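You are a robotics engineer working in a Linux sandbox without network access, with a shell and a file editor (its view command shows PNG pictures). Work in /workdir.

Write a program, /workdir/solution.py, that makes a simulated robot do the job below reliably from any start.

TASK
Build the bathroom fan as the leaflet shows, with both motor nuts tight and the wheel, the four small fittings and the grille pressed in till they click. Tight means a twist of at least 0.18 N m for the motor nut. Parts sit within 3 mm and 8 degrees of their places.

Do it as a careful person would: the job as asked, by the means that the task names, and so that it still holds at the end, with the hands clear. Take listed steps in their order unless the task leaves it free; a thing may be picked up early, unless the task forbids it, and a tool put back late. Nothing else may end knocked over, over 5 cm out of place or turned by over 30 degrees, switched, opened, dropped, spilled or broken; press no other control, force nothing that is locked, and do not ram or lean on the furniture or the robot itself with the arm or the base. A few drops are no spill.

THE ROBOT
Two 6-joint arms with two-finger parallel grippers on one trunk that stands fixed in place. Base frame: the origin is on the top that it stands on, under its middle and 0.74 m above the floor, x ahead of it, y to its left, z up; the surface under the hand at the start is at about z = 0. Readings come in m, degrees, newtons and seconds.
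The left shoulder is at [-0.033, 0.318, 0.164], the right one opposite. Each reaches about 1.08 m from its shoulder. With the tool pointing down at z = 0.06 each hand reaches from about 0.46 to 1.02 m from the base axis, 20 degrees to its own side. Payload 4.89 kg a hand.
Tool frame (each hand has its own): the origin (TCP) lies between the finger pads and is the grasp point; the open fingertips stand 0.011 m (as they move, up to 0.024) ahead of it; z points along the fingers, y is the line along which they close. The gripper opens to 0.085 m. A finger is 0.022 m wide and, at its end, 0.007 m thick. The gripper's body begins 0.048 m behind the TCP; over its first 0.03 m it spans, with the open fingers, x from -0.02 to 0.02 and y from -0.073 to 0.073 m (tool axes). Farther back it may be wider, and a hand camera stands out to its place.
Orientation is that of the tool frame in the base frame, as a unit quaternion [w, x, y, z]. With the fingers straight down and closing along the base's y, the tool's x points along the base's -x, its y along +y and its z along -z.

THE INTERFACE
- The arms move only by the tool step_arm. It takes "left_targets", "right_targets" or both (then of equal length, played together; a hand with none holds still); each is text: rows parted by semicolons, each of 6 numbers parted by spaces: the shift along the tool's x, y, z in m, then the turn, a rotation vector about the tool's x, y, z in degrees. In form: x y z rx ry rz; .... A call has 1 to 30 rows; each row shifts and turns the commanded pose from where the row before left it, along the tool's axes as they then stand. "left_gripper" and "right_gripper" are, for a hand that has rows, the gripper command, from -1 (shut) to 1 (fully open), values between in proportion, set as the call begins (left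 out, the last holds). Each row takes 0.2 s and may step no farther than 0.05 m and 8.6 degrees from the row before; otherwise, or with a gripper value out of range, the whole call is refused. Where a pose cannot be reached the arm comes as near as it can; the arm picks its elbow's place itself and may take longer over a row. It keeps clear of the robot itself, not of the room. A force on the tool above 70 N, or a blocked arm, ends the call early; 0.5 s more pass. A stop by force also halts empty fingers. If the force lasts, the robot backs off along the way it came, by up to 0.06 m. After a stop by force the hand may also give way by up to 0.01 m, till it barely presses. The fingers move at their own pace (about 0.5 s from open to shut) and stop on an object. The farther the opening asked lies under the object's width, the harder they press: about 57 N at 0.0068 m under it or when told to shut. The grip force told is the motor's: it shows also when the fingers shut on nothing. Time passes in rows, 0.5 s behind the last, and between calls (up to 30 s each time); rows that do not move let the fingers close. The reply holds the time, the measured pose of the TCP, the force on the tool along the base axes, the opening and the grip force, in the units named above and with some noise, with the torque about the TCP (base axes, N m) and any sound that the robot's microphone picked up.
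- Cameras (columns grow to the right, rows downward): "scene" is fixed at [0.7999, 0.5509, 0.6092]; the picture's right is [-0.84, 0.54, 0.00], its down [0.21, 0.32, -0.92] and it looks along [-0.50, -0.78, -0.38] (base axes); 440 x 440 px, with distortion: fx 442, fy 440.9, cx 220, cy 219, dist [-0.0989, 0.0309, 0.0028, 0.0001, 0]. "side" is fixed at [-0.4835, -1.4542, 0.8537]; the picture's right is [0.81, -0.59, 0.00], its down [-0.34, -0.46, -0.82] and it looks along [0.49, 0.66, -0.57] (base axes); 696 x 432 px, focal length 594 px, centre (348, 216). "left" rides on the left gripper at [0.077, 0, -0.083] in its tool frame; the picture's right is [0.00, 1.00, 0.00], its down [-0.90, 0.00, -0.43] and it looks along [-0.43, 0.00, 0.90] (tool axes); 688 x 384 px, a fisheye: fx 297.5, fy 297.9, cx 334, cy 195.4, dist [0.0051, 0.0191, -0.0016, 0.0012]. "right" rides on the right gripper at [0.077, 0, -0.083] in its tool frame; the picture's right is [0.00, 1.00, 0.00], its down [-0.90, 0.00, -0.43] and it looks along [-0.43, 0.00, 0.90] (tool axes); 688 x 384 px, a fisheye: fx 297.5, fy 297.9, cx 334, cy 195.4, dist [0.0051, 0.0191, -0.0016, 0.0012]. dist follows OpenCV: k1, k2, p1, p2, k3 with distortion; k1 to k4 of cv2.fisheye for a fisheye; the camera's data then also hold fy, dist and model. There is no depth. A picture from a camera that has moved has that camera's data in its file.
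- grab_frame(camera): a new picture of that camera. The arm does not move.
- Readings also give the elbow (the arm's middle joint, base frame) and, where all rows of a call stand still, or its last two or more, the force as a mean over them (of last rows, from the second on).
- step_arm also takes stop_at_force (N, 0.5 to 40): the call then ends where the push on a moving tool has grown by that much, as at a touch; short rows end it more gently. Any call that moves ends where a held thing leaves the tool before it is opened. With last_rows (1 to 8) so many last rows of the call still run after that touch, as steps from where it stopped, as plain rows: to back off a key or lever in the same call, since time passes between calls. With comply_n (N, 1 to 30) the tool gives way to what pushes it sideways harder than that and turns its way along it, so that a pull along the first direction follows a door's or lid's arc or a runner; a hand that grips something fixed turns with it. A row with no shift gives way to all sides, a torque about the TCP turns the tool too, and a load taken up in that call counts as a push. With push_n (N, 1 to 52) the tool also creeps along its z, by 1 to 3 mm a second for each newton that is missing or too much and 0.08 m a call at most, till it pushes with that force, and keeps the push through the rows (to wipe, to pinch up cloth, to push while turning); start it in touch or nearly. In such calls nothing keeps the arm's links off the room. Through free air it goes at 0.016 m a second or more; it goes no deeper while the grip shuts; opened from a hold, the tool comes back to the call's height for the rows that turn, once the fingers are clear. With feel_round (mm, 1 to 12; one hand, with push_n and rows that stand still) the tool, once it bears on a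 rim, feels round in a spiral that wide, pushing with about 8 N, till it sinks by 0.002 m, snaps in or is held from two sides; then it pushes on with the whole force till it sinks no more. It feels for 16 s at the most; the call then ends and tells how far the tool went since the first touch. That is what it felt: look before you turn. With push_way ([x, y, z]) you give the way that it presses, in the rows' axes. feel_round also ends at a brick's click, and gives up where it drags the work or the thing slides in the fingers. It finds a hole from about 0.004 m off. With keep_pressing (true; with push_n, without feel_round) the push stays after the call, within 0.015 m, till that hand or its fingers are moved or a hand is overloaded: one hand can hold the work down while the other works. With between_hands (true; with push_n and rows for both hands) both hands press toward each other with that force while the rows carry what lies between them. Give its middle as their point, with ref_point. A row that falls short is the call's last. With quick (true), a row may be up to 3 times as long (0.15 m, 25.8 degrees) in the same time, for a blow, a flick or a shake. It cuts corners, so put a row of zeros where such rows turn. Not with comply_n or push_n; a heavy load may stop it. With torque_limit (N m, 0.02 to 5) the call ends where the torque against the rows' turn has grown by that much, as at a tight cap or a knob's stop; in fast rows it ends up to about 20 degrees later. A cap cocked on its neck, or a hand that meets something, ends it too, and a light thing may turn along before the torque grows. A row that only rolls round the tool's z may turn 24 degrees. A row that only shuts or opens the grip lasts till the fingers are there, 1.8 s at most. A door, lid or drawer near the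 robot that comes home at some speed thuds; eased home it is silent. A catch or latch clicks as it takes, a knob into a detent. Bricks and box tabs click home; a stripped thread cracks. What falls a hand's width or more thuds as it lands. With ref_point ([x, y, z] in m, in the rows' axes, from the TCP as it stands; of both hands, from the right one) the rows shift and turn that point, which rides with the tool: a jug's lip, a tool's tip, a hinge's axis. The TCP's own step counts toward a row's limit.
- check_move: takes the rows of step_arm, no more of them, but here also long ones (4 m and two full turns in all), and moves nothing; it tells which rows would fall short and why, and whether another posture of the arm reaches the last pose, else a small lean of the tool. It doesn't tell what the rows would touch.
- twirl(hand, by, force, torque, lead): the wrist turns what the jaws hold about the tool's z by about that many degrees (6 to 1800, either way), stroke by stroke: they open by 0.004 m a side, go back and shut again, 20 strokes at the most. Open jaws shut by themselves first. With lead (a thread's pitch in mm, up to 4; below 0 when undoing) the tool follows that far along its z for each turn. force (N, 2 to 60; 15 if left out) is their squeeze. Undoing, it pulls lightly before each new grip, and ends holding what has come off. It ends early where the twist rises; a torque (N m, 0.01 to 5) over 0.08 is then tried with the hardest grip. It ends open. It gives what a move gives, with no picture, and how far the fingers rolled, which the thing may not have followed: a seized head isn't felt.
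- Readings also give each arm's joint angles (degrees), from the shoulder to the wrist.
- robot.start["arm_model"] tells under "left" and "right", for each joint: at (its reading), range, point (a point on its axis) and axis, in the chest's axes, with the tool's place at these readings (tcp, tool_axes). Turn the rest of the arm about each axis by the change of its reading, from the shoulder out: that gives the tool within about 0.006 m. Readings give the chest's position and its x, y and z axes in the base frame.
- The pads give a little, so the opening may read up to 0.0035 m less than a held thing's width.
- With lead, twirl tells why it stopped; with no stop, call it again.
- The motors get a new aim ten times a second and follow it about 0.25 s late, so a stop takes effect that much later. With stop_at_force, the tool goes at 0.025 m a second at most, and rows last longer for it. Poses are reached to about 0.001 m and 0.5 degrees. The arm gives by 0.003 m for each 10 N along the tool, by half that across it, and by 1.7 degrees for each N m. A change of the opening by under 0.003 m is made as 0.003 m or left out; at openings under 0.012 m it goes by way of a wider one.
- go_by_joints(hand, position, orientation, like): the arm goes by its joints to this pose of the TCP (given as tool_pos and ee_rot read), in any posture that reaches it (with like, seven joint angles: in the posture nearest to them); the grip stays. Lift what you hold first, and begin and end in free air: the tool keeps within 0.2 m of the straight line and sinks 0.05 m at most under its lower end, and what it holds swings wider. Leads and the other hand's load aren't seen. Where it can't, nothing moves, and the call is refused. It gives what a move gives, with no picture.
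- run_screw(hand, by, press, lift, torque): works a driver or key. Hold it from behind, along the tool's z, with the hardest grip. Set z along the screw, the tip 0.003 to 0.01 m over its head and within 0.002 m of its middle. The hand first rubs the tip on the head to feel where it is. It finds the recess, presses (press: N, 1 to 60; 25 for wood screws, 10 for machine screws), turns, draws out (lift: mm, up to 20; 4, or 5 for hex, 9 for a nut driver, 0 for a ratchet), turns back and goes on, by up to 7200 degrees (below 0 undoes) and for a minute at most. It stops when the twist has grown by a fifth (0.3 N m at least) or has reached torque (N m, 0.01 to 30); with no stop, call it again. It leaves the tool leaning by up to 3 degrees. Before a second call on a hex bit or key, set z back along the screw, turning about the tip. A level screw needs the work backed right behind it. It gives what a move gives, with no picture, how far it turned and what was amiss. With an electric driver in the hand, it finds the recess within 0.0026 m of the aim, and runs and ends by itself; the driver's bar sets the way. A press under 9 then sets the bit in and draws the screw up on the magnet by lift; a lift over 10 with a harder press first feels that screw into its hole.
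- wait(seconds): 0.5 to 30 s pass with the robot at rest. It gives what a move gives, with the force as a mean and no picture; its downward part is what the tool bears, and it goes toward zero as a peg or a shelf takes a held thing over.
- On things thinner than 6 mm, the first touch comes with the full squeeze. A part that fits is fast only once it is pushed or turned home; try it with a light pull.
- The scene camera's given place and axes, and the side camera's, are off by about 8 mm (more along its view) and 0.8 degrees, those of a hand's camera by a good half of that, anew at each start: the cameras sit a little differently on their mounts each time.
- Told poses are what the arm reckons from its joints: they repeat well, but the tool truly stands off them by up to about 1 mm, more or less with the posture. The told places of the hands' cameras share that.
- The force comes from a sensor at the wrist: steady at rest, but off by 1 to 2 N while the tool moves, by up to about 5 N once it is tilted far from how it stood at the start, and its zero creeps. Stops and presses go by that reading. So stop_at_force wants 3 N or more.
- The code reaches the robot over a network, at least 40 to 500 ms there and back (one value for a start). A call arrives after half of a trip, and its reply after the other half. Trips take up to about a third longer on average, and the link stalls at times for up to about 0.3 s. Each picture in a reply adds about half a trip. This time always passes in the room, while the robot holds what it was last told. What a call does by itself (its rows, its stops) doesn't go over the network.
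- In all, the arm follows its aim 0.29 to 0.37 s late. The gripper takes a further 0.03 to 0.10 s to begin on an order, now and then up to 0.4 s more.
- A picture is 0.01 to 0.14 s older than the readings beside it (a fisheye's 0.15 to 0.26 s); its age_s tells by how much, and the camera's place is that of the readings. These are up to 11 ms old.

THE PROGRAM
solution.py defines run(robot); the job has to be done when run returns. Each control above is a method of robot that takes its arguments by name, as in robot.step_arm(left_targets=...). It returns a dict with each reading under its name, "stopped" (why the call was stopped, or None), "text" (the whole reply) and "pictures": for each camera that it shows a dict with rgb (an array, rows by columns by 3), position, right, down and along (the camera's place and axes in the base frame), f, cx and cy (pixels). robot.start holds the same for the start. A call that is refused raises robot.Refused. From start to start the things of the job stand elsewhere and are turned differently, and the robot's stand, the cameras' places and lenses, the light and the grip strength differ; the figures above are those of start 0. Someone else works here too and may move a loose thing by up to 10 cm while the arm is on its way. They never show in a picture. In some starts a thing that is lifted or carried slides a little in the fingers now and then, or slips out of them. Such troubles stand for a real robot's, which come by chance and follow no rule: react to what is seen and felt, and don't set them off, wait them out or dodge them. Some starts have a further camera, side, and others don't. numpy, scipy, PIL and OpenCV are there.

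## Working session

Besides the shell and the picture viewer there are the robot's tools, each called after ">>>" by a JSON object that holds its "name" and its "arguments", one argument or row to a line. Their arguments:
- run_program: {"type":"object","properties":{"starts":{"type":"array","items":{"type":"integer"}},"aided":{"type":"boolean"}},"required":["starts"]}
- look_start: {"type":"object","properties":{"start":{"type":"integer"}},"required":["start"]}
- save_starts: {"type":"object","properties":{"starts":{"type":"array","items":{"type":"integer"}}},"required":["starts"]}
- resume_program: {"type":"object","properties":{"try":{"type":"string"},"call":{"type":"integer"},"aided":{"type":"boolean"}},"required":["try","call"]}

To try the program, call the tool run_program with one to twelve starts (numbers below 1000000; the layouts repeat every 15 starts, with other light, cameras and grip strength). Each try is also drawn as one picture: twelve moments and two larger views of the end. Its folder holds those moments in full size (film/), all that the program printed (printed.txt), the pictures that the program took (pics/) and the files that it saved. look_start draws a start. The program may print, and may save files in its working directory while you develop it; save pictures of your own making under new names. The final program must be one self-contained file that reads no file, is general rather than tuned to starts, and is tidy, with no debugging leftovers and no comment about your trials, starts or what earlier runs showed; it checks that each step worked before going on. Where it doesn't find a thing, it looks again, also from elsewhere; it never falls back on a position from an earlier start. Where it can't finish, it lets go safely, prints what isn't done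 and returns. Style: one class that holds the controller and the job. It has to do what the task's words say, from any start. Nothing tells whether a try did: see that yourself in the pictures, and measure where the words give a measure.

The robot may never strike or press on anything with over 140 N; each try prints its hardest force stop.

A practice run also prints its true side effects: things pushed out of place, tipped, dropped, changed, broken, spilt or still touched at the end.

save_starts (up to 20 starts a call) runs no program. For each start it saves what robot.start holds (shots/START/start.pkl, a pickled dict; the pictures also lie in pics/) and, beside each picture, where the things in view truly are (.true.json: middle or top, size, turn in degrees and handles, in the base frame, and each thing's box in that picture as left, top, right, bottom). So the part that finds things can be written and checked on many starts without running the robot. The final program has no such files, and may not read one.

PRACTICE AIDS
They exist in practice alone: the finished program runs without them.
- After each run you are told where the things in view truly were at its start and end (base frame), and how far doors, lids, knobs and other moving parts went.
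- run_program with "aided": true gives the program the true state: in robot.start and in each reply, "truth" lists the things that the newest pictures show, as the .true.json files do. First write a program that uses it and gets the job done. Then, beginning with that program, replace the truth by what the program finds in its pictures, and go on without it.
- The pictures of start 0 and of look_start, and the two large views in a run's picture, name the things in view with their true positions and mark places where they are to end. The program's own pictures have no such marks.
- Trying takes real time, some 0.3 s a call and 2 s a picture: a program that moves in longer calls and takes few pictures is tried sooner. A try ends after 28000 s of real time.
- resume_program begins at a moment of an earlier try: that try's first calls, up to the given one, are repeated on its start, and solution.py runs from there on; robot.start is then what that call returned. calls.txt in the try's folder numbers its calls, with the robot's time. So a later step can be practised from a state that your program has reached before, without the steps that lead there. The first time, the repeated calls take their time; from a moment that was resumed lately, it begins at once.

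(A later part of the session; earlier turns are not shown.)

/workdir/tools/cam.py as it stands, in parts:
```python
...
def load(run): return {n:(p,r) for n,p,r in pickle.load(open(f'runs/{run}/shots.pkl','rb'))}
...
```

>>> {"name": "run_program", "arguments": {
  "starts": [1,2,3,4,5,6,7,8],
  "aided": true
}}

```text
start 1: the program ran to its end; ended at 32 s after 24 calls; force stops 0; side effects: none; picture: runs/016_start1/film.png
truly, at the start (base frame, m): fan housing middle [0.355, -0.613, 0.041], turned -82.0 degrees; motor mount middle [0.096, -0.297, 0.006], turned 83.0 degrees; fan motor middle [0.33, -0.859, 0.038], turned -88.0 degrees; motor mount middle [0.271, -0.143, 0.006], turned -10.0 degrees; duct collar middle [0.441, -0.959, 0.051], turned -88.0 degrees; motor nut middle [0.186, -0.282, 0.008], turned -165.0 degrees; motor capacitor middle [0.349, -1.007, 0.019], turned 153.0 degrees; motor nut middle [0.233, -0.39, 0.014], turned -90.0 degrees; blower wheel middle [0.435, -0.825, 0.019], turned -88.0 degrees; fan grille middle [0.383, -0.3, 0.023], turned -90.0 degrees; fan receptacle middle [0.263, -0.815, 0.016], turned -142.0 degrees; cable gland middle [0.117, -0.946, 0.014], turned 61.0 degrees; humidity sensor middle [0.251, -0.977, 0.022], turned -88.0 degrees; fan parts board middle [0.356, -0.893, 0.006], turned -88.0 degrees; orange crew t-shirt middle [0.192, 0.143, 0.044], its own corners (two of the hem, then the upper outer ends) [[0.098, 0.135, 0.003], [0.202, 0.162, 0.002], [0.111, 0.014, 0.012], [0.123, 0.202, 0.001]], the middle of its top edge [0.302, 0.111, 0.004], 12% lying open
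truly, at the end (base frame, m): fan housing middle [0.355, -0.613, 0.041], turned -82.0 degrees; motor mount middle [0.096, -0.297, 0.006], turned 83.0 degrees; fan motor middle [0.33, -0.859, 0.038], turned -88.0 degrees; motor mount middle [0.271, -0.143, 0.006], turned -10.0 degrees; duct collar middle [0.441, -0.959, 0.051], turned -88.0 degrees; motor nut middle [0.186, -0.282, 0.008], turned -165.0 degrees; motor capacitor middle [0.349, -1.007, 0.019], turned 153.0 degrees; motor nut middle [0.233, -0.39, 0.014], turned -90.0 degrees; blower wheel middle [0.435, -0.825, 0.019], turned -88.0 degrees; fan grille middle [0.383, -0.3, 0.023], turned -90.0 degrees; fan receptacle middle [0.263, -0.815, 0.016], turned -142.0 degrees; cable gland middle [0.117, -0.946, 0.014], turned 61.0 degrees; humidity sensor middle [0.251, -0.977, 0.022], turned -88.0 degrees; fan leaflet middle [0.629, -0.576, 0.133], turned -92.0 degrees; fan parts board middle [0.356, -0.893, 0.006], turned -88.0 degrees; fan grille board middle [0.35, -0.3, 0.006], turned -90.0 degrees

start 2: the program ran to its end; ended at 33 s after 24 calls; force stops 0; side effects: none; picture: runs/016_start2/film.png
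truly, at the start (base frame, m): fan housing middle [0.348, -0.606, 0.041], turned -94.0 degrees; motor mount middle [0.284, -0.141, 0.006], turned -20.0 degrees; fan motor middle [0.332, -0.846, 0.038], turned 93.0 degrees; motor mount middle [0.241, -0.147, 0.006], turned -10.0 degrees; duct collar middle [0.427, -0.976, 0.051], turned 1.0 degrees; motor nut middle [0.221, -0.195, 0.014], turned 149.0 degrees; motor capacitor middle [0.371, -1.005, 0.019], turned 128.0 degrees; motor nut middle [0.241, -0.358, 0.014], turned -84.0 degrees; blower wheel middle [0.43, -0.833, 0.019], turned -87.0 degrees; fan grille middle [0.383, -0.3, 0.023], turned -90.0 degrees; fan receptacle middle [0.251, -0.796, 0.016], turned 68.0 degrees; cable gland middle [0.217, -0.92, 0.02], turned -57.0 degrees; humidity sensor middle [0.249, -0.989, 0.022], turned -87.0 degrees; fan parts board middle [0.352, -0.903, 0.006], turned -87.0 degrees; orange crew t-shirt middle [0.192, 0.143, 0.044], its own corners (two of the hem, then the upper outer ends) [[0.098, 0.135, 0.003], [0.202, 0.162, 0.002], [0.111, 0.014, 0.012], [0.123, 0.202, 0.001]], the middle of its top edge [0.302, 0.111, 0.004], 12% lying open; fan grille board middle [0.35, -0.3, 0.006], turned -90.0 degrees
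truly, at the end (base frame, m): fan housing middle [0.348, -0.606, 0.041], turned -94.0 degrees; motor mount middle [0.284, -0.141, 0.006], turned -20.0 degrees; fan motor middle [0.332, -0.846, 0.038], turned 93.0 degrees; motor mount middle [0.241, -0.147, 0.006], turned -10.0 degrees; duct collar middle [0.427, -0.976, 0.051], turned 1.0 degrees; motor nut middle [0.221, -0.195, 0.014], turned 149.0 degrees; motor capacitor middle [0.371, -1.005, 0.019], turned 128.0 degrees; motor nut middle [0.241, -0.358, 0.014], turned -84.0 degrees; blower wheel middle [0.43, -0.833, 0.019], turned -87.0 degrees; fan grille middle [0.383, -0.3, 0.023], turned -90.0 degrees; fan receptacle middle [0.251, -0.796, 0.016], turned 68.0 degrees; cable gland middle [0.217, -0.92, 0.02], turned -57.0 degrees; humidity sensor middle [0.249, -0.989, 0.022], turned -87.0 degrees; fan leaflet middle [0.629, -0.569, 0.133], turned -92.0 degrees; fan parts board middle [0.352, -0.903, 0.006], turned -87.0 degrees; fan grille board middle [0.35, -0.3, 0.006], turned -90.0 degrees

start 3: the program ran to its end; ended at 34 s after 24 calls; force stops 0; side effects: none; picture: runs/016_start3/film.png
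truly, at the start (base frame, m): fan housing middle [0.334, -0.601, 0.041], turned 24.0 degrees; motor mount middle [0.139, -0.232, 0.006], turned 101.0 degrees; fan motor middle [0.325, -0.855, 0.038], turned -90.0 degrees; motor mount middle [0.254, -0.141, 0.006], turned -61.0 degrees; duct collar middle [0.453, -0.975, 0.051], turned 70.0 degrees; motor nut middle [0.185, -0.312, 0.008], turned 155.0 degrees; motor capacitor middle [0.344, -0.981, 0.019], turned 123.0 degrees; motor nut middle [0.233, -0.39, 0.014], turned -90.0 degrees; blower wheel middle [0.432, -0.825, 0.019], turned -90.0 degrees; fan grille middle [0.383, -0.3, 0.023], turned -90.0 degrees; fan receptacle middle [0.242, -0.805, 0.021], turned -90.0 degrees; cable gland middle [0.128, -0.917, 0.014], turned -32.0 degrees; humidity sensor middle [0.28, -0.97, 0.016], turned -90.0 degrees; fan parts board middle [0.35, -0.89, 0.006], turned -90.0 degrees
truly, at the end (base frame, m): fan housing middle [0.334, -0.601, 0.041], turned 24.0 degrees; motor mount middle [0.139, -0.232, 0.006], turned 101.0 degrees; fan motor middle [0.325, -0.855, 0.038], turned -90.0 degrees; motor mount middle [0.254, -0.141, 0.006], turned -61.0 degrees; duct collar middle [0.453, -0.975, 0.051], turned 70.0 degrees; motor nut middle [0.185, -0.312, 0.008], turned 155.0 degrees; motor capacitor middle [0.344, -0.981, 0.019], turned 123.0 degrees; motor nut middle [0.233, -0.39, 0.014], turned -90.0 degrees; blower wheel middle [0.432, -0.825, 0.019], turned -90.0 degrees; fan grille middle [0.383, -0.3, 0.023], turned -90.0 degrees; fan receptacle middle [0.242, -0.805, 0.021], turned -90.0 degrees; cable gland middle [0.128, -0.917, 0.014], turned -32.0 degrees; humidity sensor middle [0.28, -0.97, 0.016],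 turned -90.0 degrees; fan leaflet middle [0.623, -0.565, 0.133], turned -89.0 degrees; fan parts board middle [0.35, -0.89, 0.006], turned -90.0 degrees; fan grille board middle [0.35, -0.3, 0.006], turned -90.0 degrees

start 4: the program ran to its end; ended at 38 s after 24 calls; force stops 0; side effects: none; picture: runs/016_start4/film.png
truly, at the start (base frame, m): fan housing middle [0.304, -0.58, 0.041], turned 168.0 degrees; motor mount middle [0.245, -0.334, 0.012], turned -18.0 degrees; fan motor middle [0.325, -0.855, 0.038], turned -90.0 degrees; motor mount middle [0.271, -0.143, 0.006], turned 65.0 degrees; duct collar middle [0.423, -0.99, 0.051], turned -67.0 degrees; motor nut middle [0.081, -0.28, 0.008], turned -176.0 degrees; motor capacitor middle [0.281, -0.985, 0.019], turned 47.0 degrees; motor nut middle [0.233, -0.39, 0.014], turned -90.0 degrees; blower wheel middle [0.436, -0.81, 0.019], turned 101.0 degrees; fan grille middle [0.383, -0.3, 0.023], turned -90.0 degrees; fan receptacle middle [0.272, -0.808, 0.016], turned -57.0 degrees; cable gland middle [0.132, -0.864, 0.014], turned -53.0 degrees; humidity sensor middle [0.242, -0.97, 0.022], turned -90.0 degrees; fan parts board middle [0.35, -0.89, 0.006], turned -90.0 degrees; orange crew t-shirt middle [0.192, 0.143, 0.044], its own corners (two of the hem, then the upper outer ends) [[0.098, 0.135, 0.003], [0.202, 0.162, 0.002], [0.111, 0.014, 0.012], [0.123, 0.202, 0.001]], the middle of its top edge [0.302, 0.111, 0.004], 12% lying open; fan grille board middle [0.35, -0.3, 0.006], turned -90.0 degrees
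truly, at the end (base frame, m): fan housing middle [0.304, -0.58, 0.041], turned 168.0 degrees; motor mount middle [0.245, -0.334, 0.012], turned -18.0 degrees; fan motor middle [0.325, -0.855, 0.038], turned -90.0 degrees; motor mount middle [0.271, -0.143, 0.006], turned 65.0 degrees; duct collar middle [0.423, -0.99, 0.051], turned -67.0 degrees; motor nut middle [0.081, -0.28, 0.008], turned -176.0 degrees; motor capacitor middle [0.281, -0.985, 0.019], turned 47.0 degrees; motor nut middle [0.233, -0.39, 0.014], turned -90.0 degrees; blower wheel middle [0.436, -0.81, 0.019], turned 101.0 degrees; fan grille middle [0.383, -0.3, 0.023], turned -90.0 degrees; fan receptacle middle [0.272, -0.808, 0.016], turned -57.0 degrees; cable gland middle [0.132, -0.864, 0.014], turned -53.0 degrees; humidity sensor middle [0.242, -0.97, 0.022], turned -90.0 degrees; fan grille board middle [0.35, -0.3, 0.006], turned -90.0 degrees; fan leaflet middle [0.627, -0.593, 0.133], turned -91.0 degrees; fan parts board middle [0.35, -0.89, 0.006], turned -90.0 degrees

start 5: the program ran to its end; ended at 30 s after 24 calls; force stops 0; side effects: none; picture: runs/016_start5/film.png
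truly, at the start (base frame, m): fan housing middle [0.355, -0.595, 0.041], turned 150.0 degrees; motor mount middle [0.126, -0.295, 0.006], turned 92.0 degrees; fan motor middle [0.325, -0.855, 0.038], turned -90.0 degrees; motor mount middle [0.265, -0.147, 0.006], turned 105.0 degrees; duct collar middle [0.438, -0.96, 0.051], turned 27.0 degrees; motor nut middle [0.065, -0.302, 0.008], turned -29.0 degrees; motor capacitor middle [0.355, -0.982, 0.019], turned 118.0 degrees; motor nut middle [0.233, -0.39, 0.014], turned -90.0 degrees; blower wheel middle [0.432, -0.825, 0.019], turned -90.0 degrees; fan grille middle [0.383, -0.3, 0.023], turned -90.0 degrees; fan receptacle middle [0.303, -0.972, 0.016], turned 24.0 degrees; cable gland middle [0.229, -0.902, 0.02], turned -171.0 degrees; humidity sensor middle [0.242, -0.97, 0.022], turned -90.0 degrees; fan parts board middle [0.35, -0.89, 0.006], turned -90.0 degrees; fan grille board middle [0.35, -0.3, 0.006], turned -90.0 degrees
truly, at the end (base frame, m): fan housing middle [0.355, -0.595, 0.041], turned 150.0 degrees; motor mount middle [0.126, -0.295, 0.006], turned 92.0 degrees; fan motor middle [0.325, -0.855, 0.038], turned -90.0 degrees; motor mount middle [0.265, -0.147, 0.006], turned 105.0 degrees; duct collar middle [0.438, -0.96, 0.051], turned 27.0 degrees; motor nut middle [0.065, -0.302, 0.008], turned -29.0 degrees; motor capacitor middle [0.355, -0.982, 0.019], turned 118.0 degrees; motor nut middle [0.233, -0.39, 0.014], turned -90.0 degrees; blower wheel middle [0.432, -0.825, 0.019], turned -90.0 degrees; fan grille middle [0.383, -0.3, 0.023], turned -90.0 degrees; fan receptacle middle [0.303, -0.972, 0.016], turned 24.0 degrees; cable gland middle [0.229, -0.902, 0.02], turned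 -171.0 degrees; humidity sensor middle [0.242, -0.97, 0.022], turned -90.0 degrees; fan leaflet middle [0.621, -0.584, 0.133], turned -90.0 degrees; fan grille board middle [0.35, -0.3, 0.006], turned -90.0 degrees; fan parts board middle [0.35, -0.89, 0.006], turned -90.0 degrees

start 6: the program ran to its end; ended at 35 s after 24 calls; force stops 0; side effects: none; picture: runs/016_start6/film.png
truly, at the start (base frame, m): fan housing middle [0.357, -0.603, 0.041], turned 151.0 degrees; motor mount middle [0.097, -0.281, 0.006], turned -108.0 degrees; fan motor middle [0.325, -0.855, 0.038], turned -90.0 degrees; motor mount middle [0.216, -0.136, 0.006], turned 100.0 degrees; duct collar middle [0.416, -0.974, 0.051], turned 1.0 degrees; motor nut middle [0.063, -0.194, 0.008], turned 177.0 degrees; motor capacitor middle [0.334, -1.004, 0.019], turned 40.0 degrees; motor nut middle [0.233, -0.39, 0.014], turned -90.0 degrees; blower wheel middle [0.434, -0.859, 0.019], turned 92.0 degrees; fan grille middle [0.383, -0.3, 0.023], turned -90.0 degrees; fan receptacle middle [0.242, -0.805, 0.021], turned -90.0 degrees; cable gland middle [0.169, -0.895, 0.014], turned -75.0 degrees; humidity sensor middle [0.25, -1.003, 0.016], turned 1.0 degrees; orange crew t-shirt middle [0.192, 0.143, 0.044], its own corners (two of the hem, then the upper outer ends) [[0.098, 0.135, 0.003], [0.202, 0.162, 0.002], [0.111, 0.014, 0.012], [0.123, 0.202, 0.001]], the middle of its top edge [0.302, 0.111, 0.004], 12% lying open; fan parts board middle [0.35, -0.89, 0.006], turned -90.0 degrees; fan grille board middle [0.35, -0.3, 0.006], turned -90.0 degrees
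truly, at the end (base frame, m): fan housing middle [0.357, -0.603, 0.041], turned 151.0 degrees; motor mount middle [0.097, -0.281, 0.006], turned -108.0 degrees; fan motor middle [0.325, -0.855, 0.038], turned -90.0 degrees; motor mount middle [0.216, -0.136, 0.006], turned 100.0 degrees; duct collar middle [0.416, -0.974, 0.051], turned 1.0 degrees; motor nut middle [0.063, -0.194, 0.008], turned 177.0 degrees; motor capacitor middle [0.334, -1.004, 0.019], turned 40.0 degrees; motor nut middle [0.233, -0.39, 0.014], turned -90.0 degrees; blower wheel middle [0.434, -0.859, 0.019], turned 92.0 degrees; fan grille middle [0.383, -0.3, 0.023], turned -90.0 degrees; fan receptacle middle [0.242, -0.805, 0.021], turned -90.0 degrees; cable gland middle [0.169, -0.895, 0.014], turned -75.0 degrees; humidity sensor middle [0.25, -1.003, 0.016], turned 1.0 degrees; fan leaflet middle [0.629, -0.557, 0.133], turned -92.0 degrees; fan parts board middle [0.35, -0.89, 0.006], turned -90.0 degrees; fan grille board middle [0.35, -0.3, 0.006], turned -90.0 degrees

start 7: the program ran to its end; ended at 30 s after 24 calls; force stops 0; side effects: none; picture: runs/016_start7/film.png
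truly, at the start (base frame, m): fan housing middle [0.368, -0.596, 0.041], turned -88.0 degrees; motor mount middle [0.16, -0.139, 0.006], turned 84.0 degrees; fan motor middle [0.325, -0.855, 0.038], turned -90.0 degrees; motor mount middle [0.253, -0.135, 0.006], turned 65.0 degrees; duct collar middle [0.408, -0.93, 0.051], turned 94.0 degrees; motor nut middle [0.19, -0.278, 0.01], turned 24.0 degrees; motor capacitor middle [0.284, -0.966, 0.019], turned 117.0 degrees; motor nut middle [0.232, -0.394, 0.014], turned -90.0 degrees; blower wheel middle [0.432, -0.825, 0.019], turned -90.0 degrees; fan grille middle [0.383, -0.305, 0.023], turned -90.0 degrees; fan receptacle middle [0.24, -0.791, 0.016], turned 76.0 degrees; cable gland middle [0.15, -0.845, 0.014], turned 135.0 degrees; humidity sensor middle [0.242, -0.97, 0.022], turned -90.0 degrees; fan parts board middle [0.35, -0.89, 0.006], turned -90.0 degrees; fan grille board middle [0.35, -0.305, 0.006], turned -90.0 degrees
truly, at the end (base frame, m): fan housing middle [0.368, -0.596, 0.041], turned -88.0 degrees; motor mount middle [0.16, -0.139, 0.006], turned 84.0 degrees; fan motor middle [0.325, -0.855, 0.038], turned -90.0 degrees; motor mount middle [0.253, -0.135, 0.006], turned 65.0 degrees; duct collar middle [0.408, -0.93, 0.051], turned 94.0 degrees; motor nut middle [0.19, -0.278, 0.01], turned 24.0 degrees; motor capacitor middle [0.284, -0.966, 0.019], turned 117.0 degrees; motor nut middle [0.232, -0.394, 0.014], turned -90.0 degrees; blower wheel middle [0.432, -0.825, 0.019], turned -90.0 degrees; fan grille middle [0.383, -0.305, 0.023], turned -90.0 degrees; fan receptacle middle [0.24, -0.791, 0.016], turned 76.0 degrees; cable gland middle [0.15, -0.845, 0.014], turned 135.0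 degrees; humidity sensor middle [0.242, -0.97, 0.022], turned -90.0 degrees; fan leaflet middle [0.626, -0.557, 0.133], turned -93.0 degrees; fan grille board middle [0.35, -0.305, 0.006], turned -90.0 degrees; fan parts board middle [0.35, -0.89, 0.006], turned -90.0 degrees

start 8: the program ran to its end; ended at 31 s after 24 calls; force stops 0; side effects: none; picture: runs/016_start8/film.png
truly, at the start (base frame, m): fan housing middle [0.319, -0.634, 0.041], turned 93.0 degrees; motor mount middle [0.092, -0.248, 0.006], turned 128.0 degrees; fan motor middle [0.325, -0.855, 0.038], turned -90.0 degrees; motor mount middle [0.129, -0.181, 0.006], turned 92.0 degrees; duct collar middle [0.419, -0.972, 0.051], turned -66.0 degrees; motor nut middle [0.165, -0.306, 0.008], turned 6.0 degrees; motor capacitor middle [0.325, -0.982, 0.025], turned -90.0 degrees; motor nut middle [0.233, -0.39, 0.014], turned -90.0 degrees; blower wheel middle [0.432, -0.825, 0.019], turned -90.0 degrees; fan grille middle [0.383, -0.3, 0.023], turned -90.0 degrees; fan receptacle middle [0.272, -0.806, 0.016], turned -85.0 degrees; cable gland middle [0.155, -0.863, 0.014], turned 138.0 degrees; humidity sensor middle [0.272, -0.969, 0.016], turned -158.0 degrees; fan parts board middle [0.35, -0.89, 0.006], turned -90.0 degrees
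truly, at the end (base frame, m): fan housing middle [0.319, -0.634, 0.041], turned 93.0 degrees; motor mount middle [0.092, -0.248, 0.006], turned 128.0 degrees; fan motor middle [0.325, -0.855, 0.038], turned -90.0 degrees; motor mount middle [0.129, -0.181, 0.006], turned 92.0 degrees; duct collar middle [0.419, -0.972, 0.051], turned -66.0 degrees; motor nut middle [0.165, -0.306, 0.008], turned 6.0 degrees; motor capacitor middle [0.325, -0.982, 0.025], turned -90.0 degrees; motor nut middle [0.233, -0.39, 0.014], turned -90.0 degrees; blower wheel middle [0.432, -0.825, 0.019], turned -90.0 degrees; fan grille middle [0.383, -0.3, 0.023], turned -90.0 degrees; fan receptacle middle [0.272, -0.806, 0.016], turned -85.0 degrees; cable gland middle [0.155, -0.863, 0.014], turned 138.0 degrees; humidity sensor middle [0.272, -0.969, 0.016], turned -158.0 degrees; fan parts board middle [0.35, -0.89, 0.006], turned -90.0 degrees; fan leaflet middle [0.624, -0.547, 0.133], turned -87.0 degrees; fan grille board middle [0.35, -0.3, 0.006], turned -90.0 degrees
```

```bash
cd /workdir; ls runs | tail -8; grep -c "out of reach\|reach False" runs/*/log.txt | tail -8
```

```text
016_start1
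016_start2
016_start3
016_start4
016_start5
016_start6
016_start7
016_start8
runs/016_start1/log.txt:0
runs/016_start2/log.txt:0
runs/016_start3/log.txt:0
runs/016_start4/log.txt:0
runs/016_start5/log.txt:0
runs/016_start6/log.txt:0
runs/016_start7/log.txt:0
runs/016_start8/log.txt:0
```

```bash
cd /workdir && python3 - <<'E'
import pickle,cv2,numpy as np
L=lambda s:[p['rgb'] for n,p,r in pickle.load(open(f'runs/016_start{s}/shots.pkl','rb'))]
a=L(4)[:6]+[L(s)[k] for s,k in ((1,0),(2,1),(3,4),(5,0),(6,3),(8,1))]
im=np.vstack([np.hstack(a[i:i+3]) for i in (0,3,6,9)])
cv2.imwrite('view/a.png',cv2.resize(im,None,fx=.75,fy=.75,interpolation=cv2.INTER_AREA)[:,:,::-1])
E
```

```text
(no output)
```

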